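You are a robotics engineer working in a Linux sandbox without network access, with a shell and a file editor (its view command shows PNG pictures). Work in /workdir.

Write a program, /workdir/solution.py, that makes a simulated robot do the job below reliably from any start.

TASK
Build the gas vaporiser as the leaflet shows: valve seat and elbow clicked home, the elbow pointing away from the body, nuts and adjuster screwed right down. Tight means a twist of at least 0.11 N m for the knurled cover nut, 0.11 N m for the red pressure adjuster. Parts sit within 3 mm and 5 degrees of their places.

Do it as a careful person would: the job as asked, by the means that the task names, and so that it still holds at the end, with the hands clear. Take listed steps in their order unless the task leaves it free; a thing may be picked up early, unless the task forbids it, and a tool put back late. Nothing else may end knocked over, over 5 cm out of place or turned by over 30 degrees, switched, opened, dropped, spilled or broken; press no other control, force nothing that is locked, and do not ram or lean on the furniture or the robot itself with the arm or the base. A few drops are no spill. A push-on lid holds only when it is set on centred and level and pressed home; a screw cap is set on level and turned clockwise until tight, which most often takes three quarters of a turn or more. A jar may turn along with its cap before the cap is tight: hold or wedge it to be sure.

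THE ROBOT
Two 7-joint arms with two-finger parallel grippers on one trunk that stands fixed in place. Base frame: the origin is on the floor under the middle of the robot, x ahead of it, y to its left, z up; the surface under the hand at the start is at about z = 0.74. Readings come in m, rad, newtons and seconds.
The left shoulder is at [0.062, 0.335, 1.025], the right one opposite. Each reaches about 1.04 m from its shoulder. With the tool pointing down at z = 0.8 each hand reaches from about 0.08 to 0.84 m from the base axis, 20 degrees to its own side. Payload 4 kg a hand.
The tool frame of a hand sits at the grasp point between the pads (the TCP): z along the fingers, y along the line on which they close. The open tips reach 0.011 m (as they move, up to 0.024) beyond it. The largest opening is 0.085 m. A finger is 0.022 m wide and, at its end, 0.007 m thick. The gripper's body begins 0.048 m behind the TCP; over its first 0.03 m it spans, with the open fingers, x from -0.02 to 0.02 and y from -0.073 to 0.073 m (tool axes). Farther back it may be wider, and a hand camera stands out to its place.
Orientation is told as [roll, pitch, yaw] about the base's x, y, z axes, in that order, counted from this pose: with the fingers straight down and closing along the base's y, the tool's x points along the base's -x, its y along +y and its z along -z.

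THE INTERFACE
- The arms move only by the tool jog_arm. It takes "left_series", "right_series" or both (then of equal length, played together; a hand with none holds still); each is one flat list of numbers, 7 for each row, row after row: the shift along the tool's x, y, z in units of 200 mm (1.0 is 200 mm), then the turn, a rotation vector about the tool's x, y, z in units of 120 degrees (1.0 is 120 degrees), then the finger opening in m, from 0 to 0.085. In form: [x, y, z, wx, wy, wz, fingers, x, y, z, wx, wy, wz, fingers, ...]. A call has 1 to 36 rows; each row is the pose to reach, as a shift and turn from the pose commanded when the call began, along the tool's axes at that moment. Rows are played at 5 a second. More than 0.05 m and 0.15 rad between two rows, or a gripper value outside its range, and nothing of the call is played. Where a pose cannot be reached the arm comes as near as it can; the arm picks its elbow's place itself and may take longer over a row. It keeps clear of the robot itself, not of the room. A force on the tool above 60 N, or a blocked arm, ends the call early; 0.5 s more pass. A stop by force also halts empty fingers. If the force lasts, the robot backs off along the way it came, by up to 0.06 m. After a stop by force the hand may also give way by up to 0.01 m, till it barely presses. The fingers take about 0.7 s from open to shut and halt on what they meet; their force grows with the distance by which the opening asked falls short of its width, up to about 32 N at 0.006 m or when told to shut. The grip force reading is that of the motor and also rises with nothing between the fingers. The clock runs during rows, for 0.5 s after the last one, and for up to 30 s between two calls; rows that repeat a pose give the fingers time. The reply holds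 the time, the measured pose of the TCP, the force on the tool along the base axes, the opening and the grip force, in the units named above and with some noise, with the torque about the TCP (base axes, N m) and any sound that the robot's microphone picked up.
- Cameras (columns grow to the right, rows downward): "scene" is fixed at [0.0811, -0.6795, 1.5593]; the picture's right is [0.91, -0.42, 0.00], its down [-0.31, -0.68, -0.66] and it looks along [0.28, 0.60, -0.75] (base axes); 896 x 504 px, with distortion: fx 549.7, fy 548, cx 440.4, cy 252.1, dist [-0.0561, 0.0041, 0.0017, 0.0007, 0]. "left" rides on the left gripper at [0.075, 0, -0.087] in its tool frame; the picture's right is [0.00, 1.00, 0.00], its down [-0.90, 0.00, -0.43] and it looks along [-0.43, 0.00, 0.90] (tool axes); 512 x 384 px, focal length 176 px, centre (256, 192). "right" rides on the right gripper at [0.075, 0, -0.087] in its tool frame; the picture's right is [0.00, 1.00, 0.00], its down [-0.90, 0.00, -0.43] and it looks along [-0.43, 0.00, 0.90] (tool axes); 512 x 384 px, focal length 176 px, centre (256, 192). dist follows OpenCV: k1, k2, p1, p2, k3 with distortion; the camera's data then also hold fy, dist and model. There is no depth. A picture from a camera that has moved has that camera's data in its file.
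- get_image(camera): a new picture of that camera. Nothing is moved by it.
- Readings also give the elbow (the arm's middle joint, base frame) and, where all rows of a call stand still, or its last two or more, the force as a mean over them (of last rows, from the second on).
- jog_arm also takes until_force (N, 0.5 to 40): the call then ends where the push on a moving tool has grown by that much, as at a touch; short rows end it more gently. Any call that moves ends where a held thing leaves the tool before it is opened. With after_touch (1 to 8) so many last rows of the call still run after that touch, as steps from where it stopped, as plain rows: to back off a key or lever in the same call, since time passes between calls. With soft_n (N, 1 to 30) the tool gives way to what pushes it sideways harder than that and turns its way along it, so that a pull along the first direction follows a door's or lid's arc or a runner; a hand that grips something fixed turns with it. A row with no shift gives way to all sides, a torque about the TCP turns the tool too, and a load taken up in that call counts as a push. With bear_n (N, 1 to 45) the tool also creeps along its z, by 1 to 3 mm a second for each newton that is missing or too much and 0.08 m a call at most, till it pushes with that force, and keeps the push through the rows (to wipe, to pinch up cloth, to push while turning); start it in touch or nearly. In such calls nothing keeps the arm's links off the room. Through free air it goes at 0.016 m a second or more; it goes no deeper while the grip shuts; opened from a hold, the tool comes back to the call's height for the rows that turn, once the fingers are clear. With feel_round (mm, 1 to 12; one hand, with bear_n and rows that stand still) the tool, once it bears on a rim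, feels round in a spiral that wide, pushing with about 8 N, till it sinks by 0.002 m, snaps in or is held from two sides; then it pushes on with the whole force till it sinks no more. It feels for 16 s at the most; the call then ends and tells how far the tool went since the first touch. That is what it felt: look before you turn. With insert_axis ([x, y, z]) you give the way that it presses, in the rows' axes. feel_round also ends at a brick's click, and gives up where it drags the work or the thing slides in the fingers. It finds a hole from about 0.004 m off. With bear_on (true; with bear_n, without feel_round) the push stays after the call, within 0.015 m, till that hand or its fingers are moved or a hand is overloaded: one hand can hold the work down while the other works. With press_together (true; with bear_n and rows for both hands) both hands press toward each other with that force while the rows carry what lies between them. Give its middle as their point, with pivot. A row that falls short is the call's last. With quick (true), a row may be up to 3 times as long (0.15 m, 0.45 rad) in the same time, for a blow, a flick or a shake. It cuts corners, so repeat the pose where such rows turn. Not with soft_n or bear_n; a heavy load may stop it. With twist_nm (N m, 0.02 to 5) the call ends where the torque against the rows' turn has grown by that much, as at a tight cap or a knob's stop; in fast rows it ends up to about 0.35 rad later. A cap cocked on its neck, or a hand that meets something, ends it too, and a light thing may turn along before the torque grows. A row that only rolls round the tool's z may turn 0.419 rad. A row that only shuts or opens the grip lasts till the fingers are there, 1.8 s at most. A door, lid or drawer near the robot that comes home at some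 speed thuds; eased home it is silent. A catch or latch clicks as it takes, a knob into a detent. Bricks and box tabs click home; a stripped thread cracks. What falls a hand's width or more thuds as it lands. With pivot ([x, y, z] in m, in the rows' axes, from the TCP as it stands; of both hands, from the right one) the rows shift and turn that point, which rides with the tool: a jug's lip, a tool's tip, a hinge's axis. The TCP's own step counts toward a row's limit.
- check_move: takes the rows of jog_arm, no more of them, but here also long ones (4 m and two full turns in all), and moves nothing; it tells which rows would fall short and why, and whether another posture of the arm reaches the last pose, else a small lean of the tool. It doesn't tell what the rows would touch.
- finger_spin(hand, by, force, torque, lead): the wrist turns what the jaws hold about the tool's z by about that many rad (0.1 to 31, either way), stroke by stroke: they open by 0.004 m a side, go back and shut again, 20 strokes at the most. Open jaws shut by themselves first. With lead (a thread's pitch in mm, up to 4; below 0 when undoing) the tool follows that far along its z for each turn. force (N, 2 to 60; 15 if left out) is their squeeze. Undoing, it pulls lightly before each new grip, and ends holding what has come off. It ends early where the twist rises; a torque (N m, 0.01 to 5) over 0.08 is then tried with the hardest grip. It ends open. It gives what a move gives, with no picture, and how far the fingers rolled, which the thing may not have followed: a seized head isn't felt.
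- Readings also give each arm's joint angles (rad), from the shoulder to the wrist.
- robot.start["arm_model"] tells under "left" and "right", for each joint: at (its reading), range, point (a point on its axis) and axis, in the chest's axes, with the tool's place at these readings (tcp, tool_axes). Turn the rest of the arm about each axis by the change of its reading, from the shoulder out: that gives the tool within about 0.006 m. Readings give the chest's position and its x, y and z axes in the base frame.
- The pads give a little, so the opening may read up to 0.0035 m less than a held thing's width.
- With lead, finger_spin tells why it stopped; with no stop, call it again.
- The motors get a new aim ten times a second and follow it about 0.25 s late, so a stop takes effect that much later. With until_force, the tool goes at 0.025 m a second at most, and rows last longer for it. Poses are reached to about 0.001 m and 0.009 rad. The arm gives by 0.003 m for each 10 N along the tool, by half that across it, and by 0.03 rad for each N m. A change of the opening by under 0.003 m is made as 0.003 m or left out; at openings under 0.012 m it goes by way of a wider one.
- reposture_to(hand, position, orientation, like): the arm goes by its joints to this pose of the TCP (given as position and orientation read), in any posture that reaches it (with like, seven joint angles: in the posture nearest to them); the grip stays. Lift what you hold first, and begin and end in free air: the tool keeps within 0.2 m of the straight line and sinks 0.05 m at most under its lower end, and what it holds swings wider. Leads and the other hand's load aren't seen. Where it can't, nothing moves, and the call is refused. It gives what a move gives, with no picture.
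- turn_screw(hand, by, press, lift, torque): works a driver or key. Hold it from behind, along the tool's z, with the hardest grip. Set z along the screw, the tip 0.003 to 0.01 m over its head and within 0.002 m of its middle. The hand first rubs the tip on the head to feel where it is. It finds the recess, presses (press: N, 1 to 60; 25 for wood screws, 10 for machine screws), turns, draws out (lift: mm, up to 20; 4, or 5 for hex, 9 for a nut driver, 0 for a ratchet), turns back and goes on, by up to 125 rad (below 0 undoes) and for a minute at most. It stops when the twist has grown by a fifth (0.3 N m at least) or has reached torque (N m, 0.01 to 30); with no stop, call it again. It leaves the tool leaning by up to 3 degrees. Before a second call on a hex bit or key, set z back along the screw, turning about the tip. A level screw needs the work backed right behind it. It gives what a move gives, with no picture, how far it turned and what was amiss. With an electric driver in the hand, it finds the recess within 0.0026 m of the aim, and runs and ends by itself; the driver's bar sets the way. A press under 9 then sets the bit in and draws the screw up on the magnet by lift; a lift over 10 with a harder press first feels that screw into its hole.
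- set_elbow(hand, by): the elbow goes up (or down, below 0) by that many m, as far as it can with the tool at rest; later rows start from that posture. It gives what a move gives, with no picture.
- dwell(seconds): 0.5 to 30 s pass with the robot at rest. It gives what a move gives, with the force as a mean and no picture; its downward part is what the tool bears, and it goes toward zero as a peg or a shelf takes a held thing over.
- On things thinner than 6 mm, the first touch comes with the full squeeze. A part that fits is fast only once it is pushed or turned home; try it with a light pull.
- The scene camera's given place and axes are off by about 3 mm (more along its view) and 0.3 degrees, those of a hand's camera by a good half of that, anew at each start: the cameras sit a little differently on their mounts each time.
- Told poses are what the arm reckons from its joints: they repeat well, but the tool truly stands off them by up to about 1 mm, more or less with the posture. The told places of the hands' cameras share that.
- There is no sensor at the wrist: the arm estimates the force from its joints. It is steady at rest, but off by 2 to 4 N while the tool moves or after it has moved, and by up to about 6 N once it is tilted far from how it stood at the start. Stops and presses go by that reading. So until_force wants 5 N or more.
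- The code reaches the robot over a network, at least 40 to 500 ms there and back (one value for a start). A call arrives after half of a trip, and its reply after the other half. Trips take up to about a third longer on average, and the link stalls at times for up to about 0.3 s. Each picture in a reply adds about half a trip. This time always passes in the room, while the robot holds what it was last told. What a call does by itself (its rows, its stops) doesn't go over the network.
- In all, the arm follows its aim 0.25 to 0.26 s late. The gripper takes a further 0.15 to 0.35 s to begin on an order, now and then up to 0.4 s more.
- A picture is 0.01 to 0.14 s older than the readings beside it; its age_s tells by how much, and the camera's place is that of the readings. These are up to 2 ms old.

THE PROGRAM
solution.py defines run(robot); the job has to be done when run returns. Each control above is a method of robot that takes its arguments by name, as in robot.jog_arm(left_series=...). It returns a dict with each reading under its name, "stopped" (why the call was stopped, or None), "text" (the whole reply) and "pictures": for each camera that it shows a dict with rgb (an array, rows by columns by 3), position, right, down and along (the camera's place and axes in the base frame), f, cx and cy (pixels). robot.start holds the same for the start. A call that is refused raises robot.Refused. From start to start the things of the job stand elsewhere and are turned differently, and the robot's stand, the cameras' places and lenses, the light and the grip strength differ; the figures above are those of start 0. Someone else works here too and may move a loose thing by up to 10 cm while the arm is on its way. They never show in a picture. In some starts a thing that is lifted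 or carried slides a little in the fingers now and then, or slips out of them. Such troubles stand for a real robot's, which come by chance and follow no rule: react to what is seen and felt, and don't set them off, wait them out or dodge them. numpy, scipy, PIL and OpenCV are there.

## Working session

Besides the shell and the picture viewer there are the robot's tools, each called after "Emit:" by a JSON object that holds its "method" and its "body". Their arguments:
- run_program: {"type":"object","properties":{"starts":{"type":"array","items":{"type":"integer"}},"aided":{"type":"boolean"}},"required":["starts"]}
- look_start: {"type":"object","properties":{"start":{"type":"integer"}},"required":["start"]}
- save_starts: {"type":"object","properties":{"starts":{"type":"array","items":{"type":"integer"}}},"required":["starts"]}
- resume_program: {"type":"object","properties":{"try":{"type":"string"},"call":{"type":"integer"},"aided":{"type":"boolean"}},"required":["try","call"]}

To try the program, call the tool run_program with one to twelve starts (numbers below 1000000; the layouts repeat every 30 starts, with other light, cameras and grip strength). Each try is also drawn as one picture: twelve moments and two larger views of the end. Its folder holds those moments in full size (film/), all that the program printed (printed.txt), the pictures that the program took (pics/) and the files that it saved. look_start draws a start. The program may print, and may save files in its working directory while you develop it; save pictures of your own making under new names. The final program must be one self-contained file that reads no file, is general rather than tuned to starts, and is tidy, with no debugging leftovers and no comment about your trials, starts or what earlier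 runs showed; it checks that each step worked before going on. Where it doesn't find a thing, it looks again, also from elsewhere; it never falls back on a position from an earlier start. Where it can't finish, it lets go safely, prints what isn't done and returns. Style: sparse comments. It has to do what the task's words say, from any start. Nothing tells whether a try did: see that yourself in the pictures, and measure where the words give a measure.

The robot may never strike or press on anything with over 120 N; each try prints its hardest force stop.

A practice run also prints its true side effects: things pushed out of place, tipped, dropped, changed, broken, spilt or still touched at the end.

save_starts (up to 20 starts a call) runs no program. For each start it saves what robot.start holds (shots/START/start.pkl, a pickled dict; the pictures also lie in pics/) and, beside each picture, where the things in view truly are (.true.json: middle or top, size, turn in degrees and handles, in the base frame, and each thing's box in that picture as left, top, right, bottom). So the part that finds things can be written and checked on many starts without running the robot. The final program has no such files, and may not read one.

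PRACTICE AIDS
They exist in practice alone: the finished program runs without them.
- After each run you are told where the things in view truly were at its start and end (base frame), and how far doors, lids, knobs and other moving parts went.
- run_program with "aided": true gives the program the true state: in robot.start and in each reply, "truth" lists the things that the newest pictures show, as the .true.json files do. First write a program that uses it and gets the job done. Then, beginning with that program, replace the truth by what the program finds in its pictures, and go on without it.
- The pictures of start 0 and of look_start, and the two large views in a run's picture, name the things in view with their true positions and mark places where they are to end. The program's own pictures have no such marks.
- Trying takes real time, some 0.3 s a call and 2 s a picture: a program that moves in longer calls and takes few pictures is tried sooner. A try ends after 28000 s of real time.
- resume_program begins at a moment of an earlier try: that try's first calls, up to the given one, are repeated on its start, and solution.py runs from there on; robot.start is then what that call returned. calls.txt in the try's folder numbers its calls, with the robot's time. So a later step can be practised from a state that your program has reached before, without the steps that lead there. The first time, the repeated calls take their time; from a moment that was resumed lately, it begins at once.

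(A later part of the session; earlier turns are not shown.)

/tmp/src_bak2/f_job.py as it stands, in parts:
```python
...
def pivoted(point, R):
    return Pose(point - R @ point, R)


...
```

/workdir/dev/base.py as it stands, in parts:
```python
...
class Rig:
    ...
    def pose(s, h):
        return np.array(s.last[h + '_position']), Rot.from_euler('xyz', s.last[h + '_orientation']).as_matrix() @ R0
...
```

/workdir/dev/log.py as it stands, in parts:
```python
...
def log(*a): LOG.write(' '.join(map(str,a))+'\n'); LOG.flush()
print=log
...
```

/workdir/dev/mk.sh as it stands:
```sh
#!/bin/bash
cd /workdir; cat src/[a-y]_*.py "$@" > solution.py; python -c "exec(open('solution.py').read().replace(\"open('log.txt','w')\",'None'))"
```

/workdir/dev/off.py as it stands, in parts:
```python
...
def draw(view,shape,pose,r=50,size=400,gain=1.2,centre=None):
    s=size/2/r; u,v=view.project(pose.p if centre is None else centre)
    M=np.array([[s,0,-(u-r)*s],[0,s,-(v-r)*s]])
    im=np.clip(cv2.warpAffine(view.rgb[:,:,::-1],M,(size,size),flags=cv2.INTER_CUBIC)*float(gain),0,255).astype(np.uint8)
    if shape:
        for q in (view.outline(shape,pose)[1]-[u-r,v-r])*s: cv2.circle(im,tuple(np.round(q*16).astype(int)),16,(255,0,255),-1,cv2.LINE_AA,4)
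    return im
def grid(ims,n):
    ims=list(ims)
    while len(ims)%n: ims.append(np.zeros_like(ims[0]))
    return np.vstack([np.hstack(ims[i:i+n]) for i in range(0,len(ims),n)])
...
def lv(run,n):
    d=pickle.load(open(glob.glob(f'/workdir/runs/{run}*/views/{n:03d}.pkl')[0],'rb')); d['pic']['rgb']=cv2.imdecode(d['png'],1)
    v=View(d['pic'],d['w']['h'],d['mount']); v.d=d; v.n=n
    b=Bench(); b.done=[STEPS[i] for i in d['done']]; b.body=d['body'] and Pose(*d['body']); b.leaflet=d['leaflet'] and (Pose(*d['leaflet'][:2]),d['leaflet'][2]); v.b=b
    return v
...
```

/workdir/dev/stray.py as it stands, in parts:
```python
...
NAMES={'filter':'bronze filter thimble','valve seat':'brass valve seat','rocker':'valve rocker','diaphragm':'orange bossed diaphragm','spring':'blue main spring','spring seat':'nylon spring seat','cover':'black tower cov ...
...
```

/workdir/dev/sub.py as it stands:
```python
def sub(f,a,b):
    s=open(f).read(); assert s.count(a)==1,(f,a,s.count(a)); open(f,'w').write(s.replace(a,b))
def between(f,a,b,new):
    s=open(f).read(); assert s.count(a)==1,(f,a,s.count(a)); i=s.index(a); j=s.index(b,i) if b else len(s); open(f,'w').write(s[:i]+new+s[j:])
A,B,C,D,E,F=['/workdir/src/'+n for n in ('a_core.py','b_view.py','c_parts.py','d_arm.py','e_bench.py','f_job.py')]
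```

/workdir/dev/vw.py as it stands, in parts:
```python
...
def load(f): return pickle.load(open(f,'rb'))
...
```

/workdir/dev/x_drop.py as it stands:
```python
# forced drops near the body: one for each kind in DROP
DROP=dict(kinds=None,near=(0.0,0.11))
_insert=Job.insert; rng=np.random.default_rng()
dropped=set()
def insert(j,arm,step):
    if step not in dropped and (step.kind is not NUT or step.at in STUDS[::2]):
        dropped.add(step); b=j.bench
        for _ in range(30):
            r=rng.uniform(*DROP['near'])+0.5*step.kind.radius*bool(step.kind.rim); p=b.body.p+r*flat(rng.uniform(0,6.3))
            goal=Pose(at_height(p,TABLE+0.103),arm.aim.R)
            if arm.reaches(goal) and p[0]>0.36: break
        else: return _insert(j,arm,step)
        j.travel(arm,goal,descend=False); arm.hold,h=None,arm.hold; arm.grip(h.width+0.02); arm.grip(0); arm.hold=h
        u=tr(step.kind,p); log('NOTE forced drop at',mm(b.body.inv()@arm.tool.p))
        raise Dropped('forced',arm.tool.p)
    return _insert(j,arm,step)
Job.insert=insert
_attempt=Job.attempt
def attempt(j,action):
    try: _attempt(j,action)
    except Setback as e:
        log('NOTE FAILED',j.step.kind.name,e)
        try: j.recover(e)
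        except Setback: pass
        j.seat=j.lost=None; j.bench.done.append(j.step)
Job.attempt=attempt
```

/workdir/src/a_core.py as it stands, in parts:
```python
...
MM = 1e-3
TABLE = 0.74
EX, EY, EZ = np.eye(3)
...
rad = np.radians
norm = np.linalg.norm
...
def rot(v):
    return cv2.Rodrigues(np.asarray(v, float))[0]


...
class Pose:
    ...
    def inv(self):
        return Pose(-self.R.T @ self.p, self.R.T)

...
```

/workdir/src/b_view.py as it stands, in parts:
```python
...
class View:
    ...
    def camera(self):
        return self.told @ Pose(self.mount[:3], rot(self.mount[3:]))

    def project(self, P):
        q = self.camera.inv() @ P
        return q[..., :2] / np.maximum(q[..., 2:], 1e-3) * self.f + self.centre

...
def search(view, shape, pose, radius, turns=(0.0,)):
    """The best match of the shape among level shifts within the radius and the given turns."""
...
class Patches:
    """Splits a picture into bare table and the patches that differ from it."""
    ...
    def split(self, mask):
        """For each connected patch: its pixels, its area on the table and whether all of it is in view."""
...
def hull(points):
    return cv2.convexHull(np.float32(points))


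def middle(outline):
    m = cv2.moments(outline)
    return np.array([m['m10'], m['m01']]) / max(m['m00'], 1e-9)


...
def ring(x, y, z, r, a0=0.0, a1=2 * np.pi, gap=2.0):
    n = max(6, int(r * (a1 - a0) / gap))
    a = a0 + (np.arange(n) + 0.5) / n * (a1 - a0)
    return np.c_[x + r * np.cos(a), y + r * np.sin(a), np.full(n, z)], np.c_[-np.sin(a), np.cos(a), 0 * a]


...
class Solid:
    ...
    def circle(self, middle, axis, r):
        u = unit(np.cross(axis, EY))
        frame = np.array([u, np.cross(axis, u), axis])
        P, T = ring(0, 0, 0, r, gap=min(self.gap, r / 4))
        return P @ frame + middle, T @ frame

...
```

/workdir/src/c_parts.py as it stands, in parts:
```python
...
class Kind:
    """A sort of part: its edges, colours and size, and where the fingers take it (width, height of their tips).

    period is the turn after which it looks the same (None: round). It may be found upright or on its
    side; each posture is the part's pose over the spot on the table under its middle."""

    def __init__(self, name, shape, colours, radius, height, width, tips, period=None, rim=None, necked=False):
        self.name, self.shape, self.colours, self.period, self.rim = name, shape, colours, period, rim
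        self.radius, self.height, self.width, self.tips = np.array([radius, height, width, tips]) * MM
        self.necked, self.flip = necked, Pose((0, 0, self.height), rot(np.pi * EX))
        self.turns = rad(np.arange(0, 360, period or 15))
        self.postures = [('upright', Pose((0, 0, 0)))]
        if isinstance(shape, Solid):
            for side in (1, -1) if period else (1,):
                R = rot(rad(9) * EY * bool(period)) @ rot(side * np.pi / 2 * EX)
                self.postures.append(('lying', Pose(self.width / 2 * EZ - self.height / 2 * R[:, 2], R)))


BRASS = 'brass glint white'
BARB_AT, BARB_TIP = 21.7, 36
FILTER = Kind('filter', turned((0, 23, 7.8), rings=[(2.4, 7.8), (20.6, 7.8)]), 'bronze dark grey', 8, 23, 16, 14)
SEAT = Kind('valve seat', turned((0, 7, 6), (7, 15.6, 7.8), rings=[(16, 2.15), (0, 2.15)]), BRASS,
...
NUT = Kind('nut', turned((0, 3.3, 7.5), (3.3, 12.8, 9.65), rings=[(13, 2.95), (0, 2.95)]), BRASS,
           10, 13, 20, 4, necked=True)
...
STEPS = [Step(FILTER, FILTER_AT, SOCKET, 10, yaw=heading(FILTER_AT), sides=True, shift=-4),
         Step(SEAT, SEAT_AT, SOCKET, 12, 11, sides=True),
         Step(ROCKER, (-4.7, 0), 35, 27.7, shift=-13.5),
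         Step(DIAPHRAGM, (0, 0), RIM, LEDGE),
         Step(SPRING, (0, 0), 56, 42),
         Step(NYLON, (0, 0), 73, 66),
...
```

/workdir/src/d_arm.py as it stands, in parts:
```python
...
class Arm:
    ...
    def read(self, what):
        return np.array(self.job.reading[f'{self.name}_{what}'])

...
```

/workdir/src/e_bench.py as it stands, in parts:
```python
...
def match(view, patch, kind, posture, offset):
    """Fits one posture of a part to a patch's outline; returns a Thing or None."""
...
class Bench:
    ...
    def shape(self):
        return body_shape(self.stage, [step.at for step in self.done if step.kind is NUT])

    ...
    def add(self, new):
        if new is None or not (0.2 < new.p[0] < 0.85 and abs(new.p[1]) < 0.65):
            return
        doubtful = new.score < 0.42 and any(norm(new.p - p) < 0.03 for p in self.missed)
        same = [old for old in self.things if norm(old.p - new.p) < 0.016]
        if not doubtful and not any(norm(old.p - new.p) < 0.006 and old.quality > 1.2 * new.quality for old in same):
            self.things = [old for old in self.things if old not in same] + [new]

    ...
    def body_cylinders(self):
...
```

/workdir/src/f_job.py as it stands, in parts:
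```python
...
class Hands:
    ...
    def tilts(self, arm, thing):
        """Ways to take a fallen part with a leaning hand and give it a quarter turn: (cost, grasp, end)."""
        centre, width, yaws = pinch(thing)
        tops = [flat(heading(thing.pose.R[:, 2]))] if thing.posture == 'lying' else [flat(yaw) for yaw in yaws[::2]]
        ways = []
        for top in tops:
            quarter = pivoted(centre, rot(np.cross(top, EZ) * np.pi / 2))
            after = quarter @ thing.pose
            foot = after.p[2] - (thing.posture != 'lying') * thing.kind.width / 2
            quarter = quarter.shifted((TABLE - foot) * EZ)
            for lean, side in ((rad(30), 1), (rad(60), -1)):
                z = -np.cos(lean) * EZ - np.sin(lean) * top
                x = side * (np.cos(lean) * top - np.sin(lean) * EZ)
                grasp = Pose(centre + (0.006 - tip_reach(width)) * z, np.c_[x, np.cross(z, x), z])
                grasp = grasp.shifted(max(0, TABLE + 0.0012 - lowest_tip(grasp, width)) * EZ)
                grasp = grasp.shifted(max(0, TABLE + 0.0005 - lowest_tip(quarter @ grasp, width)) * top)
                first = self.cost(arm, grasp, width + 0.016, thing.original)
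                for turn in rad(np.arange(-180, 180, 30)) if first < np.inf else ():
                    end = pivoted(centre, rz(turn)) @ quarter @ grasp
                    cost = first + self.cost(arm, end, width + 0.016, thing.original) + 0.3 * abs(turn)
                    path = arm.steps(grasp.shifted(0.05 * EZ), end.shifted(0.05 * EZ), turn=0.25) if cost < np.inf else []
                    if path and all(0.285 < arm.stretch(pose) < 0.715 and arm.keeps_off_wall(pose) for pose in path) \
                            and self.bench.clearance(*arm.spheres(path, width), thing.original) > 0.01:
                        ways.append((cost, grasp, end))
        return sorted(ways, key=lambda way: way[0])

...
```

```bash
cd /workdir && cat > /tmp/p.py <<'EOF'
exec(open('/workdir/dev/sub.py').read())
sub(C,"""                self.postures.append(('lying', Pose(self.width / 2 * EZ - self.height / 2 * R[:, 2], R)))
""","""                self.postures.append(('lying', Pose(self.width / 2 * EZ - self.height / 2 * R[:, 2], R)))
        if necked:
            (_, shoulder, neck), (_, _, head) = shape.rods
            R = rot(np.arctan2(shoulder[2], head - neck) * EX)
            self.postures.append(('lying', Pose((0, -self.height / 2 * R[1, 2], neck * MM * R[2, 1]), R)))
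""")
sub(C,"""    period is the turn after which it looks the same (None: round). It may be found upright or on its
    side; each posture is the part's pose over the spot on the table under its middle.""","""    period is the turn after which it looks the same (None: round). It may be found upright, on its side
    or tipped onto its neck; each posture is the part's pose over the spot on the table under its middle.""")
sub(F,"with a leaning hand and give it a quarter turn: (cost","with a leaning hand and turn it over: (cost")
sub(F,"""        ways = []
        for top in tops:
            quarter = pivoted(centre, rot(np.cross(top, EZ) * np.pi / 2))
""","""        angle, ways = np.arccos(thing.pose.R[2, 2]) if thing.posture == 'lying' else np.pi / 2, []
        for top in tops:
            quarter = pivoted(centre, rot(np.cross(top, EZ) * angle))
""")
sub(F,"for lean, side in ((rad(30), 1), (rad(60), -1)):","for lean, side in ((angle / 3, 1), (angle * 2 / 3, -1)):")
s=open(F).read().replace('quarter','over'); open(F,'w').write(s)
EOF
python /tmp/p.py; grep -n "over" src/f_job.py | grep -v "cover\|COVER\|overview\|\"\"\"" | cut -c1-140; cat > dev/t15.py <<'EOF'
exec(open('/workdir/dev/stray.py').read())
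import collections
res=collections.defaultdict(list)
for r in sorted(glob.glob('/workdir/runs/'+sys.argv[1])):
    run=r.split('/')[-1]; seen=set()
    for f in sorted(glob.glob(r+'/views/*.pkl')):
        d=pickle.load(open(f,'rb')); by=d['by']
        if d['hold'] or not ('inspect' in by or 'set_down' in by) or len(d['done'])>=len(STEPS): continue
        kind=next(s for i,s in enumerate(STEPS) if i not in d['done']).kind
        if not kind.necked: continue
        T=[t for t in d['truth'] if t['name']==NAMES[kind.name] and t['foot_top_z'][0]<0.743 and norm(np.array(t['centre'][:2])-d['pic']['position'][:2])<0.05]
        if not T: continue
        t=T[0]; key=(kind.name,tuple(np.round(np.array(t['centre'])/0.004)))
        if key in seen or (t['tilt']<5 and kind is NUT and len(d['done'])>7): continue
        seen.add(key)
        v=lv(run+'/../'+run,int(f[-7:-4])); b=v.b; b.dropped={kind}; b.done=[s for s in STEPS if s.kind is not kind or s in b.done]; bs=b.stage
        P=Patches(v); best=None
        for pixels,area,whole in P.split(P.odd):
            if norm(P.spot[pixels].mean(0)[:2]-t['centre'][:2])<0.02:
                patch=hull(np.c_[pixels[1],pixels[0]]); ms=[match(v,patch,kind,po,off) for po,off in kind.postures]
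                best=[m.score if m else 0 for m in ms]
        if best: res[kind.name,round(t['tilt']/5)*5].append(best)
for k,v in sorted(res.items()):
    v=np.array(v); print(k,len(v),'wins',np.bincount(v.argmax(1),minlength=3),'median',np.median(v,0).round(2), [list(map(float,x.round(2))) for x in v][:8] if k[1]>5 else ('margin',np.sort(v[:,0]-v[:,1:].max(1))[:4].round(2)))
EOF
timeout 560 python dev/t15.py '0[12][0178]_*'
```

```text
309:            over = pivoted(centre, rot(np.cross(top, EZ) * angle))
310:            after = over @ thing.pose
312:            over = over.shifted((TABLE - foot) * EZ)
318:                grasp = grasp.shifted(max(0, TABLE + 0.0005 - lowest_tip(over @ grasp, width)) * top)
321:                    end = pivoted(centre, rz(turn)) @ over @ grasp
493:            over = arm.aim
502:            arm.go(Pose(at_height(arm.aim.p, over.p[2]), arm.aim.R), step=0.01)
('adjuster', 0) 32 wins [32  0  0] median [0.67 0.31 0.48] ('margin', array([0.11, 0.13, 0.13, 0.13]))
('adjuster', 60) 7 wins [0 0 7] median [0.57 0.41 0.74] [[0.62, 0.4, 0.74], [0.54, 0.44, 0.74], [0.55, 0.44, 0.74], [0.59, 0.43, 0.74], [0.58, 0.39, 0.69], [0.56, 0.41, 0.66], [0.57, 0.41, 0.71]]
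('adjuster', 90) 4 wins [0 4 0] median [0.5  0.7  0.46] [[0.52, 0.72, 0.45], [0.52, 0.71, 0.53], [0.49, 0.65, 0.47], [0.42, 0.69, 0.46]]
('nut', 0) 36 wins [36  0  0] median [0.77 0.33 0.47] ('margin', array([0.22, 0.22, 0.23, 0.23]))
('nut', 55) 2 wins [0 0 2] median [0.53 0.41 0.75] [[0.52, 0.39, 0.75], [0.53, 0.44, 0.76]]
('nut', 90) 7 wins [0 7 0] median [0.36 0.65 0.38] [[0.48, 0.61, 0.44], [0.46, 0.68, 0.43], [0.36, 0.7, 0.38], [0.39, 0.72, 0.41], [0.32, 0.65, 0.38], [0.34, 0.6, 0.34], [0.36, 0.6, 0.36]]
('nut', 180) 2 wins [2 0 0] median [0.7  0.5  0.56] [[0.69, 0.48, 0.56], [0.71, 0.51, 0.56]]
('spring seat', 0) 34 wins [34  0  0] median [0.91 0.23 0.54] ('margin', array([0.32, 0.33, 0.34, 0.34]))
('valve seat', 0) 35 wins [35  0  0] median [0.72 0.45 0.43] ('margin', array([0.17, 0.18, 0.21, 0.22]))
('valve seat', 90) 1 wins [0 1 0] median [0.48 0.7  0.66] [[0.48, 0.7, 0.66]]
```

```bash
cd /workdir && cat dev/quick.py dev/sd.py; grep -h "left the tool" runs/0{19,20,21}*/trace.txt | awk '{print $3}' | sort | uniq -c | tr '\n' ' '; echo; for r in runs/0{19,20,21}*; do echo -n "$(grep -c 'slipped\|fell_in True\|has slid' $r/log.txt) "; done
```

```text
def short(self,arm,step):
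    arm.spin(2.3,0.08,step.lead); arm.rise(0.04)
Job.screw_down=short
import sys,glob,re
# compact per-step story of forced-drop runs
for r in sorted(glob.glob('/workdir/runs/'+sys.argv[1])):
    print('####',r.split('/')[-1]); out=[]; last=None; N=int(sys.argv[2]) if len(sys.argv)>2 else 7
    def flush():
        if out: print(last+':',' | '.join(out[:N]+(['...',out[-1]] if len(out)>N+1 else out[N:])))
        out.clear()
    for l in open(r+'/log.txt'):
        l=l.strip()
        if l.startswith('=='):
            k=l.split(' ',2)[2]
            if k!=last: flush(); last=k
            t=l.split()[1]; continue
        if 'forced drop' in l:
            if out: flush()
            out.append(f'@{float(t):.0f} drop'+re.sub(r'\.\d','',l[l.index('('):]))
        elif 'stray' in l: out.append(re.sub(r'(\d)\.\d(?=[ )])',r'\1',l[l.index(' v')+1:]))
        elif l.startswith('Trying again') and 'forced' not in l: out.append('!'+l[14:60])
        elif re.search('FAILED|Not done|Error|END|turn_up|relocate|retrieve|upside|regrip|sits False|left the tool',l): out.append(l.replace('NOTE ','')[:50 if 'FAILED' in l or 'END' in l or 'Error' in l else 18])
    flush()
      1 cover       1 diaphragm       5 elbow       2 filter       9 nut       3 rocker       3 valve_seat 
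1 1 0 4 1 2 0 0 0 1 1 1 0 1 1 0 0 0 0 2 0 2 0 2 0 0 0 3 0 3 0 0 
```

```bash
cd /workdir && sed -i 's/near=(0.0,0.11)/near=(0.02,0.16)/' dev/x_drop.py && bash dev/mk.sh dev/log.py dev/quick.py dev/x_drop.py
```

```text
(no output)
```

Emit:
{"method": "run_program", "body": {"starts": [40,42,43,44,46,47,48,49], "aided": true}}

```text
start 40: the program ran to its end; ended at 1795 s after 924 calls; force stops 0; side effects: none; picture: runs/022_start40/film.png
truly, at the start (base frame, m): vaporiser body middle [0.567, 0.096, 0.768], turned -90.0 degrees; valve rocker middle [0.685, 0.156, 0.745], turned -101.0 degrees; orange bossed diaphragm middle [0.451, 0.274, 0.749], turned 148.0 degrees; blue main spring middle [0.588, 0.367, 0.755], turned 141.0 degrees; nylon spring seat middle [0.347, 0.268, 0.747], turned -11.0 degrees; black tower cover middle [0.723, -0.227, 0.764], turned 68.0 degrees; brass valve seat middle [0.672, 0.096, 0.748], turned -107.0 degrees; knurled cover nut middle [0.601, -0.031, 0.746], turned -163.0 degrees; knurled cover nut middle [0.379, 0.03, 0.746], turned 90.0 degrees; knurled cover nut middle [0.5, -0.167, 0.746], turned 6.0 degrees; knurled cover nut middle [0.372, -0.165, 0.746], turned -99.0 degrees; red pressure adjuster middle [0.681, 0.033, 0.751], turned -173.0 degrees; green outlet elbow middle [0.563, -0.282, 0.751], turned -71.0 degrees; vaporiser leaflet middle [0.834, 0.132, 0.873], turned -86.0 degrees
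truly, at the end (base frame, m): vaporiser body middle [0.565, 0.095, 0.768], turned -93.0 degrees; valve rocker middle [0.586, 0.01, 0.745], turned -96.0 degrees; black tower cover middle [0.553, 0.1, 0.806], turned 87.0 degrees; knurled cover nut middle [0.597, 0.052, 0.802], turned -177.0 degrees; knurled cover nut middle [0.602, 0.144, 0.802], turned -96.0 degrees; knurled cover nut middle [0.505, 0.056, 0.802], turned 143.0 degrees; red pressure adjuster middle [0.553, 0.1, 0.838], turned -48.0 degrees; green outlet elbow middle [0.549, 0.006, 0.78], turned -92.0 degrees

start 42: the program ran to its end; ended at 1646 s after 759 calls; force stops 0; side effects: none; picture: runs/022_start42/film.png
truly, at the start (base frame, m): vaporiser body middle [0.485, -0.053, 0.768], turned -85.0 degrees; bronze filter thimble middle [0.593, 0.018, 0.751], turned -56.0 degrees; valve rocker middle [0.309, 0.047, 0.745], turned -112.0 degrees; orange bossed diaphragm middle [0.569, 0.204, 0.749], turned 70.0 degrees; blue main spring middle [0.364, 0.085, 0.755], turned -175.0 degrees; nylon spring seat middle [0.401, 0.213, 0.747], turned 70.0 degrees; black tower cover middle [0.55, -0.256, 0.764], turned 133.0 degrees; brass valve seat middle [0.515, 0.075, 0.748], turned 47.0 degrees; knurled cover nut middle [0.36, -0.185, 0.746], turned 54.0 degrees; knurled cover nut middle [0.418, -0.192, 0.746], turned -8.0 degrees; knurled cover nut middle [0.394, -0.401, 0.746], turned -26.0 degrees; knurled cover nut middle [0.444, -0.386, 0.746], turned -9.0 degrees; red pressure adjuster middle [0.655, -0.106, 0.751], turned -53.0 degrees; green outlet elbow middle [0.428, -0.28, 0.751], turned 78.0 degrees; vaporiser leaflet middle [0.796, -0.05, 0.873], turned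 -90.0 degrees
truly, at the end (base frame, m): vaporiser body middle [0.487, -0.053, 0.768], turned -86.0 degrees; black tower cover middle [0.476, -0.049, 0.806], turned 94.0 degrees; knurled cover nut middle [0.426, -0.007, 0.802], turned -61.0 degrees; knurled cover nut middle [0.525, -0.092, 0.802], turned -133.0 degrees; knurled cover nut middle [0.433, -0.099, 0.802], turned -111.0 degrees; knurled cover nut middle [0.518, 0.0, 0.802], turned -167.0 degrees; red pressure adjuster middle [0.476, -0.049, 0.838], turned -179.0 degrees; green outlet elbow middle [0.482, -0.143, 0.78], turned -86.0 degrees

start 43: the program ran to its end; ended at 2707 s after 1375 calls; force stops 0; side effects: vr elbow on the floor; picture: runs/022_start43/film.png
truly, at the start (base frame, m): vaporiser body middle [0.493, 0.05, 0.768], turned -89.0 degrees; bronze filter thimble middle [0.457, 0.209, 0.751], turned 139.0 degrees; valve rocker middle [0.333, 0.434, 0.745], turned -17.0 degrees; orange bossed diaphragm middle [0.653, 0.404, 0.749], turned -88.0 degrees; blue main spring middle [0.568, 0.232, 0.755], turned 32.0 degrees; nylon spring seat middle [0.308, 0.179, 0.747], turned 140.0 degrees; black tower cover middle [0.593, -0.196, 0.764], turned 93.0 degrees; brass valve seat middle [0.606, 0.166, 0.748], turned 39.0 degrees; knurled cover nut middle [0.334, 0.032, 0.746], turned 21.0 degrees; knurled cover nut middle [0.359, -0.113, 0.746], turned -67.0 degrees; knurled cover nut middle [0.456, -0.083, 0.746], turned 125.0 degrees; knurled cover nut middle [0.483, -0.203, 0.746], turned -131.0 degrees; red pressure adjuster middle [0.637, 0.102, 0.751], turned -59.0 degrees; green outlet elbow middle [0.591, -0.316, 0.751], turned 125.0 degrees;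 vaporiser leaflet middle [0.792, 0.026, 0.873], turned -95.0 degrees
truly, at the end (base frame, m): vaporiser body middle [0.492, 0.05, 0.768], turned -89.0 degrees; black tower cover middle [0.48, 0.054, 0.806], turned 90.0 degrees; knurled cover nut middle [0.434, 0.1, 0.802], turned -95.0 degrees; knurled cover nut middle [0.526, 0.101, 0.802], turned 161.0 degrees; knurled cover nut middle [0.526, 0.009, 0.802], turned 12.0 degrees; knurled cover nut middle [0.434, 0.008, 0.802], turned 125.0 degrees; red pressure adjuster middle [0.48, 0.054, 0.838], turned -159.0 degrees; green outlet elbow middle [0.263, 0.1, 0.012], turned 139.0 degrees

start 44: the program ran to its end; ended at 4234 s after 2748 calls; force stops 0; side effects: none; picture: runs/022_start44/film.png
truly, at the start (base frame, m): vaporiser body middle [0.455, 0.05, 0.768], turned -96.0 degrees; bronze filter thimble middle [0.705, 0.185, 0.751], turned -25.0 degrees; valve rocker middle [0.282, 0.172, 0.745], turned -105.0 degrees; orange bossed diaphragm middle [0.478, 0.258, 0.749], turned 169.0 degrees; blue main spring middle [0.345, 0.077, 0.755], turned -86.0 degrees; nylon spring seat middle [0.319, 0.335, 0.747], turned 135.0 degrees; black tower cover middle [0.488, -0.265, 0.764], turned -92.0 degrees; brass valve seat middle [0.567, 0.074, 0.748], turned 99.0 degrees; knurled cover nut middle [0.284, -0.007, 0.746], turned -163.0 degrees; knurled cover nut middle [0.327, -0.207, 0.746], turned 137.0 degrees; knurled cover nut middle [0.293, -0.326, 0.746], turned -105.0 degrees; knurled cover nut middle [0.37, -0.371, 0.746], turned 59.0 degrees; red pressure adjuster middle [0.552, -0.092, 0.751], turned 79.0 degrees; green outlet elbow middle [0.478, -0.418, 0.751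], turned -11.0 degrees; vaporiser leaflet middle [0.754, -0.068, 0.873], turned -96.0 degrees
truly, at the end (base frame, m): vaporiser body middle [0.388, 0.071, 0.768], turned -92.0 degrees; bronze filter thimble middle [0.473, -0.011, 0.748], turned 33.0 degrees; orange bossed diaphragm middle [0.377, 0.075, 0.787], turned 159.0 degrees; blue main spring middle [0.377, 0.076, 0.797], turned -68.0 degrees; nylon spring seat middle [0.348, 0.053, 0.789], turned 56.0 degrees; black tower cover middle [0.352, 0.35, 0.764], turned -94.0 degrees; knurled cover nut middle [0.422, 0.028, 0.802], turned 83.0 degrees; knurled cover nut middle [0.356, 0.112, 0.787], turned 64.0 degrees; knurled cover nut middle [0.458, 0.09, 0.749], turned 33.0 degrees; knurled cover nut middle [0.33, 0.031, 0.802], turned -6.0 degrees; red pressure adjuster middle [0.525, -0.05, 0.751], turned -72.0 degrees; green outlet elbow middle [0.374, -0.018, 0.78], turned -91.0 degrees

start 46: the program ran to its end; ended at 4865 s after 2604 calls; force stops 0; side effects: none; picture: runs/022_start46/film.png
truly, at the start (base frame, m): vaporiser body middle [0.457, 0.062, 0.768], turned -94.0 degrees; bronze filter thimble middle [0.398, 0.216, 0.751], turned -160.0 degrees; valve rocker middle [0.46, 0.356, 0.745], turned 177.0 degrees; orange bossed diaphragm middle [0.562, 0.344, 0.749], turned 94.0 degrees; blue main spring middle [0.357, 0.365, 0.755], turned 18.0 degrees; nylon spring seat middle [0.262, 0.218, 0.747], turned 54.0 degrees; black tower cover middle [0.49, -0.203, 0.764], turned 76.0 degrees; brass valve seat middle [0.57, 0.158, 0.748], turned 120.0 degrees; knurled cover nut middle [0.34, 0.005, 0.746], turned 118.0 degrees; knurled cover nut middle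 [0.428, -0.068, 0.746], turned 120.0 degrees; knurled cover nut middle [0.289, -0.122, 0.746], turned -117.0 degrees; knurled cover nut middle [0.34, -0.222, 0.746], turned 127.0 degrees; red pressure adjuster middle [0.529, -0.057, 0.751], turned 73.0 degrees; green outlet elbow middle [0.454, -0.378, 0.751], turned -127.0 degrees; vaporiser leaflet middle [0.721, 0.047, 0.873], turned -93.0 degrees
truly, at the end (base frame, m): vaporiser body middle [0.462, 0.067, 0.768], turned -88.0 degrees; bronze filter thimble middle [0.479, -0.008, 0.751], turned 50.0 degrees; valve rocker middle [0.472, 0.073, 0.776], turned 165.0 degrees; orange bossed diaphragm middle [0.425, 0.275, 0.749], turned -34.0 degrees; blue main spring middle [0.45, 0.078, 0.787], turned 25.0 degrees; nylon spring seat middle [0.427, 0.079, 0.761], turned 9.0 degrees; black tower cover middle [0.529, 0.156, 0.79], turned 120.0 degrees; brass valve seat middle [0.449, 0.096, 0.759], turned 159.0 degrees; knurled cover nut middle [0.416, 0.059, 0.759], turned -11.0 degrees; knurled cover nut middle [0.497, 0.026, 0.802], turned 12.0 degrees; knurled cover nut middle [0.405, 0.023, 0.802], turned -47.0 degrees; knurled cover nut middle [0.45, 0.042, 0.756], turned 148.0 degrees; red pressure adjuster middle [0.374, -0.05, 0.751], turned -88.0 degrees; green outlet elbow middle [0.375, -0.162, 0.756], turned -87.0 degrees

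start 47: the program ran to its end; ended at 2126 s after 1059 calls; force stops 0; side effects: none; picture: runs/022_start47/film.png
truly, at the start (base frame, m): vaporiser body middle [0.486, 0.024, 0.768], turned 7.0 degrees; bronze filter thimble middle [0.481, -0.115, 0.751], turned -85.0 degrees; valve rocker middle [0.293, 0.069, 0.745], turned 51.0 degrees; orange bossed diaphragm middle [0.588, 0.332, 0.749], turned -76.0 degrees; blue main spring middle [0.67, 0.239, 0.755], turned 176.0 degrees; nylon spring seat middle [0.365, 0.331, 0.747], turned 72.0 degrees; black tower cover middle [0.571, -0.287, 0.764], turned 97.0 degrees; brass valve seat middle [0.44, 0.185, 0.748], turned -178.0 degrees; knurled cover nut middle [0.356, -0.026, 0.746], turned -14.0 degrees; knurled cover nut middle [0.468, -0.216, 0.746], turned -179.0 degrees; knurled cover nut middle [0.404, -0.258, 0.746], turned 119.0 degrees; knurled cover nut middle [0.374, -0.183, 0.746], turned 21.0 degrees; red pressure adjuster middle [0.537, -0.129, 0.751], turned 95.0 degrees; green outlet elbow middle [0.469, -0.398, 0.751], turned -81.0 degrees; vaporiser leaflet middle [0.782, -0.019, 0.873], turned -89.0 degrees
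truly, at the end (base frame, m): vaporiser body middle [0.472, 0.021, 0.768], turned 8.0 degrees; black tower cover middle [0.469, 0.009, 0.806], turned 98.0 degrees; knurled cover nut middle [0.508, 0.062, 0.802], turned -176.0 degrees; knurled cover nut middle [0.417, 0.048, 0.802], turned 78.0 degrees; knurled cover nut middle [0.522, -0.029, 0.802], turned 5.0 degrees; knurled cover nut middle [0.431, -0.043, 0.802], turned -114.0 degrees; red pressure adjuster middle [0.469, 0.009, 0.838], turned -100.0 degrees; green outlet elbow middle [0.562, 0.023, 0.78], turned 9.0 degrees

start 48: the program ran to its end; ended at 2603 s after 1204 calls; force stops 0; side effects: none; picture: runs/022_start48/film.png
truly, at the start (base frame, m): vaporiser body middle [0.516, 0.096, 0.768], turned -90.0 degrees; bronze filter thimble middle [0.332, 0.175, 0.751], turned -16.0 degrees; valve rocker middle [0.39, 0.215, 0.745], turned -153.0 degrees; orange bossed diaphragm middle [0.516, 0.309, 0.749], turned 61.0 degrees; blue main spring middle [0.382, 0.115, 0.755], turned -2.0 degrees; nylon spring seat middle [0.455, 0.44, 0.747], turned -142.0 degrees; black tower cover middle [0.61, -0.149, 0.764], turned 94.0 degrees; brass valve seat middle [0.62, 0.246, 0.748], turned -113.0 degrees; knurled cover nut middle [0.385, 0.044, 0.746], turned 170.0 degrees; knurled cover nut middle [0.312, -0.079, 0.746], turned 98.0 degrees; knurled cover nut middle [0.436, -0.137, 0.746], turned 84.0 degrees; knurled cover nut middle [0.371, -0.26, 0.746], turned -39.0 degrees; red pressure adjuster middle [0.632, 0.147, 0.751], turned 86.0 degrees; green outlet elbow middle [0.604, -0.324, 0.751], turned -2.0 degrees
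truly, at the end (base frame, m): vaporiser body middle [0.52, 0.1, 0.768], turned -91.0 degrees; valve rocker middle [0.464, 0.215, 0.751], turned -145.0 degrees; black tower cover middle [0.508, 0.104, 0.806], turned -91.0 degrees; knurled cover nut middle [0.461, 0.059, 0.802], turned 51.0 degrees; knurled cover nut middle [0.463, 0.151, 0.802], turned 10.0 degrees; knurled cover nut middle [0.553, 0.057, 0.802], turned -47.0 degrees; knurled cover nut middle [0.555, 0.149, 0.802], turned -170.0 degrees; red pressure adjuster middle [0.508, 0.104, 0.838], turned -145.0 degrees; green outlet elbow middle [0.506, 0.01, 0.78], turned -91.0 degrees

start 49: the program ran to its end; ended at 2216 s after 1143 calls; force stops 0; side effects: none; picture: runs/022_start49/film.png
truly, at the start (base frame, m): vaporiser body middle [0.529, 0.054, 0.768], turned 86.0 degrees; bronze filter thimble middle [0.614, 0.25, 0.751], turned -108.0 degrees; valve rocker middle [0.757, 0.383, 0.745], turned -154.0 degrees; orange bossed diaphragm middle [0.48, 0.243, 0.749], turned -166.0 degrees; blue main spring middle [0.572, 0.424, 0.755], turned -141.0 degrees; nylon spring seat middle [0.522, 0.353, 0.747], turned 37.0 degrees; black tower cover middle [0.616, -0.169, 0.764], turned -177.0 degrees; brass valve seat middle [0.596, 0.323, 0.748], turned -147.0 degrees; knurled cover nut middle [0.395, -0.077, 0.746], turned 156.0 degrees; knurled cover nut middle [0.474, -0.124, 0.746], turned 35.0 degrees; knurled cover nut middle [0.445, -0.229, 0.746], turned 155.0 degrees; knurled cover nut middle [0.334, -0.207, 0.746], turned 137.0 degrees; red pressure adjuster middle [0.658, -0.048, 0.751], turned -103.0 degrees; green outlet elbow middle [0.621, -0.34, 0.751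], turned -36.0 degrees; vaporiser leaflet middle [0.854, -0.003, 0.873], turned -92.0 degrees
truly, at the end (base frame, m): vaporiser body middle [0.527, 0.055, 0.768], turned 86.0 degrees; black tower cover middle [0.538, 0.051, 0.806], turned 176.0 degrees; knurled cover nut middle [0.581, 0.001, 0.802], turned 8.0 degrees; knurled cover nut middle [0.496, 0.1, 0.802], turned 140.0 degrees; knurled cover nut middle [0.489, 0.008, 0.802], turned -101.0 degrees; knurled cover nut middle [0.587, 0.093, 0.802], turned 37.0 degrees; red pressure adjuster middle [0.538, 0.051, 0.838], turned 10.0 degrees; green outlet elbow middle [0.545, 0.144, 0.78], turned 85.0 degrees
```

```bash
cd /workdir; grep -H "FAILED\|Error\|END" runs/022*/log.txt | sed 's/runs.022_start//; s/.log.txt//' | cut -c1-110; grep -c "forced drop" runs/022*/log.txt | sed 's/.*://' | tr '\n' ' '; python dev/sd.py '022_start40' 6 | cut -c1-420 | grep -E "rocker|####";  python dev/sd.py '022_start48' 6 | cut -c1-520 | grep -E "rocker|####"; python dev/sd.py '022_start44' 7 | cut -c1-520 | head -3; python dev/sd.py '022_start46' 7 | cut -c1-520 | head -3; python dev/sd.py '022_start43' 9 | cut -c1-620 | tail -1
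```

```text
40:NOTE FAILED rocker a finger came down on something
40:END 1794.8 done 13 real 1998
42:END 1645.4 done 13 real 1860
43:NOTE FAILED elbow the elbow was not found
43:END 2707.2 done 13 real 2440
44:NOTE FAILED filter a finger came down on something
44:NOTE FAILED cover the cover has slid in the fingers
44:NOTE FAILED adjuster the adjuster has slid in the fingers
44:END 4233.7 done 13 real 3968
46:NOTE FAILED filter a finger came down on something
46:NOTE FAILED rocker a finger came down on something
46:NOTE FAILED diaphragm the diaphragm does not go in
46:NOTE FAILED cover the fingers missed the cover
46:NOTE FAILED adjuster the adjuster does not go in
46:NOTE FAILED elbow the body was not found
46:END 4865.1 done 13 real 4191
47:END 2125.8 done 13 real 2336
48:NOTE FAILED rocker there is no place from which to look
48:END 2603.0 done 13 real 2976
49:END 2216.0 done 13 real 2297
11 11 11 9 11 11 11 11 #### 022_start40
rocker: @480 drop(75 0 125) | relocate | retrieve | !a finger came down on something | relocate | retrieve | ... | FAILED rocker a finger came down on something
#### 022_start48
rocker: @447 drop(-86 1 103) | v50 None truth(-111 -44 11) tilt90 | v65 None truth(-111 -44 11) tilt90 | v95 None truth(-111 -44 11) tilt90 | !the rocker was not found | v125 None truth(-111 -44 11) tilt90 | ... | FAILED rocker there is no place from which to look
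#### 022_start44
filter: relocate
filter: @84 drop(130 86 102) | v20 s0.62 at(60 33 2) tilt104 truth(62 34 8) tilt90 | v23 s0.66 at(62 35 7) tilt88 truth(63 35 8) tilt90 | retrieve | !a finger came down on something | v27 s0.62 at(65 35 6) tilt70 truth(65 35 8) tilt90 | v30 s0.70 at(64 35 7) tilt86 truth(65 35 8) tilt90 | ... | FAILED filter a finger came down on something
#### 022_start46
filter: @90 drop(75 8 108) | relocate | retrieve | !a finger came down on something | relocate | retrieve | !a finger came down on something | ... | FAILED filter a finger came down on something
valve seat: @295 drop(29 -26 108) | valve seat v30 s0.80 at(27 -17 18) tilt7 truth(26 -18 18) tilt0 | retrieve | !a finger came down on something | valve seat v34 s0.84 at(26 -18 17) tilt2 truth(26 -18 18) tilt0 | retrieve | upside_down False
elbow: @1510 drop(-22 -9 180) | v162 None truth(-47 -217 -728) tilt90 | v187 None truth(-47 -217 -728) tilt90 | !the elbow was not found | v212 None truth(-47 -217 -728) tilt90 | !the elbow was not found | v237 None truth(-44 -218 -728) tilt90 | !the elbow was not found | v262 None truth(-49 -217 -728) tilt90 | ... | END 2707.2 done 13 real 2440
```

```bash
cd /workdir && awk '/^== .* rocker/{p=1} /^== .* diaphragm/{p=0} p' runs/022_start40/log.txt | grep -v "body v\|hand v" | cut -c1-130 | head -14; awk '/^== .* filter/{p=1} /^== .* valve/{p=0} p' runs/022_start46/log.txt | grep -v "body v\|hand v" | cut -c1-130 | head -12; cat > /tmp/a.py <<'EOF'
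exec(open('/workdir/dev/stray.py').read())
import re
ims=[]
for run,kind,pat in (('022_start40','rocker',None),('022_start46','filter',None),('022_start44','filter',27),('022_start48','rocker',50)):
    if pat is None:
        L=open(f'/workdir/runs/{run}/log.txt').read(); pat=int(re.findall(r'inspect \w+ '+kind+r' .*? v(\d+)',L)[2])
    v=lv(run,pat); t=min([t for t in v.d['truth'] if t['name']==NAMES[kind]],key=lambda t:norm(np.array(t['centre'])-v.camera.p))
    im=draw(v,None,Pose(t['centre']),70,400,1.4)
    s=400/140; u0=v.project(np.array(t['centre']))
    for x,y,r,h in v.b.body_cylinders():
        if h>0.02 and r<0.02:
            for q in (v.project(ring(x,y,TABLE+h,r,gap=r/3)[0])-u0+70)*s: cv2.circle(im,tuple(q.astype(int)),1,(255,0,255),-1)
    ims.append(im); print(run,pat,np.round(v.b.body.inv()@np.array(t['centre'])/MM),t['tilt'],round(t['yaw']-np.degrees(v.b.body.yaw)))
cv2.imwrite('/workdir/v/a.png',grid(ims,4))
EOF
python /tmp/a.py
```

```text
== 479.6 rocker
  inspect left rocker upright [0.685 0.155] s0.56 v49 err(-0.4 -1.0) tilt0
NOTE forced drop at (75.4 0.7 125.0)
  NOTE fell_in False
Trying again: forced
== 499.1 rocker
  inspect left rocker upright [ 0.578 -0.003] s0.56 v52 err(0.4 -1.0) tilt0
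  relocate
  NOTE retrieve
Trying again: a finger came down on something
== 521.2 rocker
  inspect left rocker upright [ 0.578 -0.003] s0.57 v53 err(0.3 -1.0) tilt0
  relocate
  NOTE retrieve
== 89.9 filter
  inspect left filter upright [0.398 0.215] s0.82 v15 err(-0.3 -0.8) tilt0
NOTE forced drop at (75.1 8.2 108.6)
  NOTE fell_in False
Trying again: forced
== 115.6 filter
  inspect left filter upright [ 0.464 -0.012] s0.82 v18 err(0.0 -1.5) tilt180
  relocate
  NOTE retrieve
Trying again: a finger came down on something
== 139.9 filter
  inspect left filter upright [ 0.464 -0.012] s0.81 v19 err(-0.2 -1.4) tilt180
022_start40 53 [101.  23.   5.] 0 -10
022_start46 19 [76. 23. 11.] 180 150
022_start44 27 [64. 35.  8.] 90 129
022_start48 50 [-114.  -42.   11.] 90 -55
```

View /workdir/v/a.png

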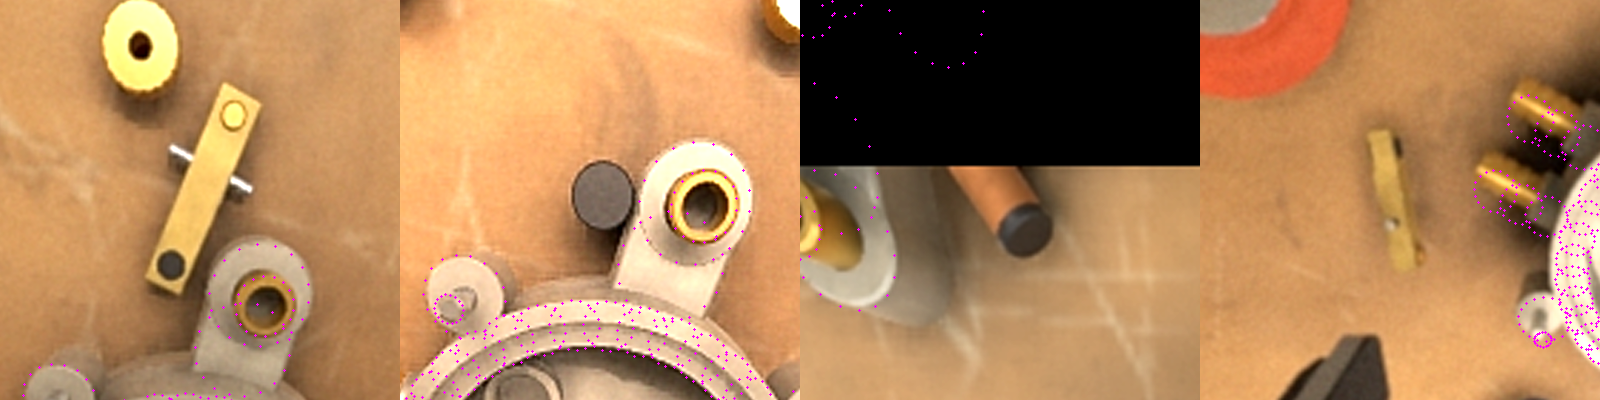

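```bash
cd /workdir && cat > /tmp/b.py <<'EOF'
import glob,re,collections
res=collections.defaultdict(list)
for f in sorted(glob.glob('/workdir/runs/0*/log.txt')):
    L=open(f).read().split('\n'); kind=None
    for i,l in enumerate(L):
        if l.startswith('=='): kind=l.split(' ',2)[2]
        if 'forced drop' in l or 'slipped' in l:
            for m in L[i+1:i+12]:
                t=re.search(r'tilt(\d+)$',m)
                if t: res[kind].append(int(t.group(1))); break
for k,v in res.items(): print(k,sorted(collections.Counter(round(x/10)*10 for x in v).items()))
EOF
python /tmp/b.py; python dev/sd.py '022_start44' 12 | cut -c1-900 | grep -E "^(cover|spring seat)"; python dev/sd.py '022_start46' 8 | cut -c1-600 | grep -E "^(rocker)"; cat > /tmp/a.py <<'EOF'
exec(open('/workdir/dev/stray.py').read())
ims=[]
for run,kind,n in (('022_start46','filter',15),('022_start46','filter',19),('022_start40','rocker',49),('022_start48','rocker',51),('022_start48','rocker',52)):
    v=lv(run,n); t=min([t for t in v.d['truth'] if t['name']==NAMES[kind]],key=lambda t:norm(np.array(t['centre'])-v.camera.p))
    ims.append(draw(v,None,Pose(t['centre']),18 if kind=='filter' else 36,260,1.4))
cv2.imwrite('/workdir/v/a.png',grid(ims,5)); print(t)
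EOF
python /tmp/a.py
```

```text
rocker [(0, 13), (30, 1), (40, 1), (50, 1), (90, 1)]
filter [(0, 8), (90, 7), (180, 1)]
nut [(0, 24), (20, 1), (60, 1), (90, 6), (180, 4)]
cover [(0, 9), (10, 2), (30, 5), (40, 2)]
valve seat [(0, 13), (60, 1), (90, 1), (100, 1), (180, 1)]
diaphragm [(0, 6), (20, 1), (30, 3), (40, 1), (50, 3)]
spring [(0, 6), (10, 1), (90, 5), (180, 1)]
spring seat [(0, 7), (180, 5)]
adjuster [(0, 1), (60, 5), (90, 4), (180, 3)]
elbow [(0, 6), (30, 1), (90, 10), (140, 1)]
spring seat: @1016 drop(36 88 108) | upside_down False
cover: @1080 drop(-59 55 149) | v131 None truth(-49 60 53) tilt38 | v158 s0.70 at(-52 61 52) tilt38 truth(-49 60 53) tilt38 | v161 s0.73 at(-52 60 52) tilt37 truth(-49 60 53) tilt38 | retrieve | !the cover does not go in | !the cover has slid in the fingers | !the cover has slid in the fingers | 1645.6 jog_arm   s | !the cover slipped out of the fingers | !the cover does not go in | !the cover does not go in | ... | FAILED cover the cover has slid in the fingers
rocker: @469 drop(-4 30 109) | v48 s0.84 at(-4 22 31) tilt44 truth(-5 23 33) tilt45 | retrieve | !a finger came down on something | v52 s0.84 at(-4 22 31) tilt44 truth(-5 24 33) tilt45 | retrieve | !a finger came down on something | v56 s0.58 at(-2 18 31) tilt27 truth(-5 23 33) tilt45 | ... | FAILED rocker a finger came down on something
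{'name': 'valve rocker', 'centre': [0.464, 0.215, 0.751], 'size': [0.055, 0.026, 0.011], 'yaw': -145.0, 'tilt': 90, 'foot_top_z': [0.733, 0.77]}
```

View /workdir/v/a.png

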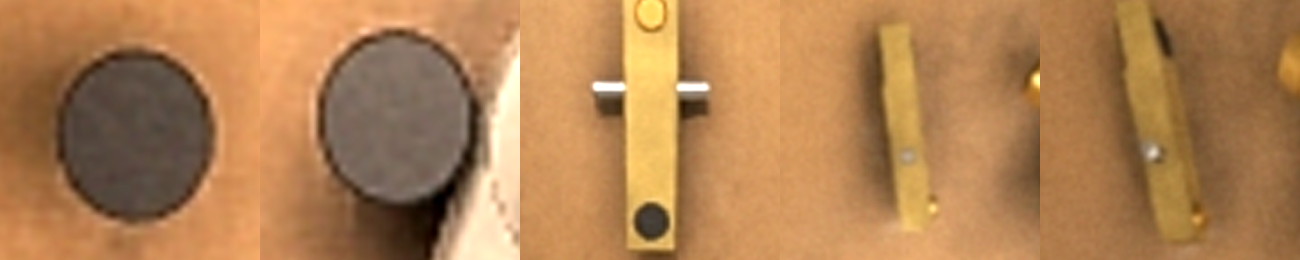

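```bash
cd /workdir && awk '/^== .* cover/{p=1} /^== .* nut/{p=0} p' runs/022_start44/log.txt | grep -v "body v\|foot (" | cut -c1-140 | sed -n '5,42p'
```

```text
  NOTE fell_in False
Trying again: forced
== 1102.3 cover
  NOTE stray cover v131 None truth(-49.2 60.5 53.0) tilt38
  sits True v135 d(-1.7 0.9) 0.0 s0.44 truth (19.7 -27.0) foot 41 tilt 177 yaw 150
  NOTE stray cover v158 s0.70 at(-52.9 61.1 52.6) tilt38 truth(-49.2 60.5 53.0) tilt38
  NOTE stray cover v161 s0.73 at(-52.0 60.2 52.9) tilt37 truth(-49.0 60.6 53.0) tilt38
  NOTE retrieve
  set_down
  inspect left cover upright [0.322 0.223] s0.84 v165 err(-1.7 -0.6) tilt0
    hand v166 (0.6 0.0 52.0) d(0.0 -0.2 1.1)
    hand v167 (0.6 -0.2 52.0) d(0.2 0.5 -0.2)
    hand v168 (0.6 -0.2 52.0) d(0.0 0.4 -0.8)
      1332.4 jog_arm 9  the left tool went since the first touch: [-0.0002, -0.0003, -0.0027] | 
    hand v169 (0.6 -0.2 52.0) d(0.3 0.4 0.3)
    hand v170 (0.6 -0.2 52.0) d(0.3 0.6 0.4)
    hand v171 (0.6 -0.2 52.0) d(-0.8 0.3 0.7)
    hand v172 (0.6 -0.2 52.0) d(-0.2 0.3 0.3)
Trying again: the cover does not go in
  set_down
== 1562.8 cover
  sits True v175 d(-0.1 1.5) 0.0 s0.45 truth (18.3 -29.6) foot 41 tilt 177 yaw 150
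  inspect left cover upright [0.325 0.223] s0.83 v176 err(-2.0 -1.1) tilt0
    hand v177 (0.0 0.0 51.5) d(-0.0 0.3 -0.9)
    hand v178 (0.0 0.3 51.5) d(0.2 -0.1 0.4)
    hand v179 (0.0 0.3 51.5) d(0.0 -0.0 -0.3)
      1615.4 jog_arm 9  the left tool went since the first touch: [-0.0023, -0.0012, -0.0026] | 
    hand v180 (0.0 0.3 51.5) d(-0.3 -0.2 1.0)
    hand v181 (0.0 0.3 51.5) dthe cover has slid in the fingers
Trying again: the cover has slid in the fingers
  set_down
== 1633.1 cover
  inspect left cover upright [0.3   0.223] s0.81 v183 err(-1.0 -1.1) tilt0
    hand v184 (0.4 0.0 51.0) dthe cover has slid in the fingers
Trying again: the cover has slid in the fingers
  set_down
      1645.6 jog_arm   stopped in row 1 (left hand): the held thing left the tool; the commanded pose is now the measured one | 
Trying again: the cover slipped out of the fingers
```

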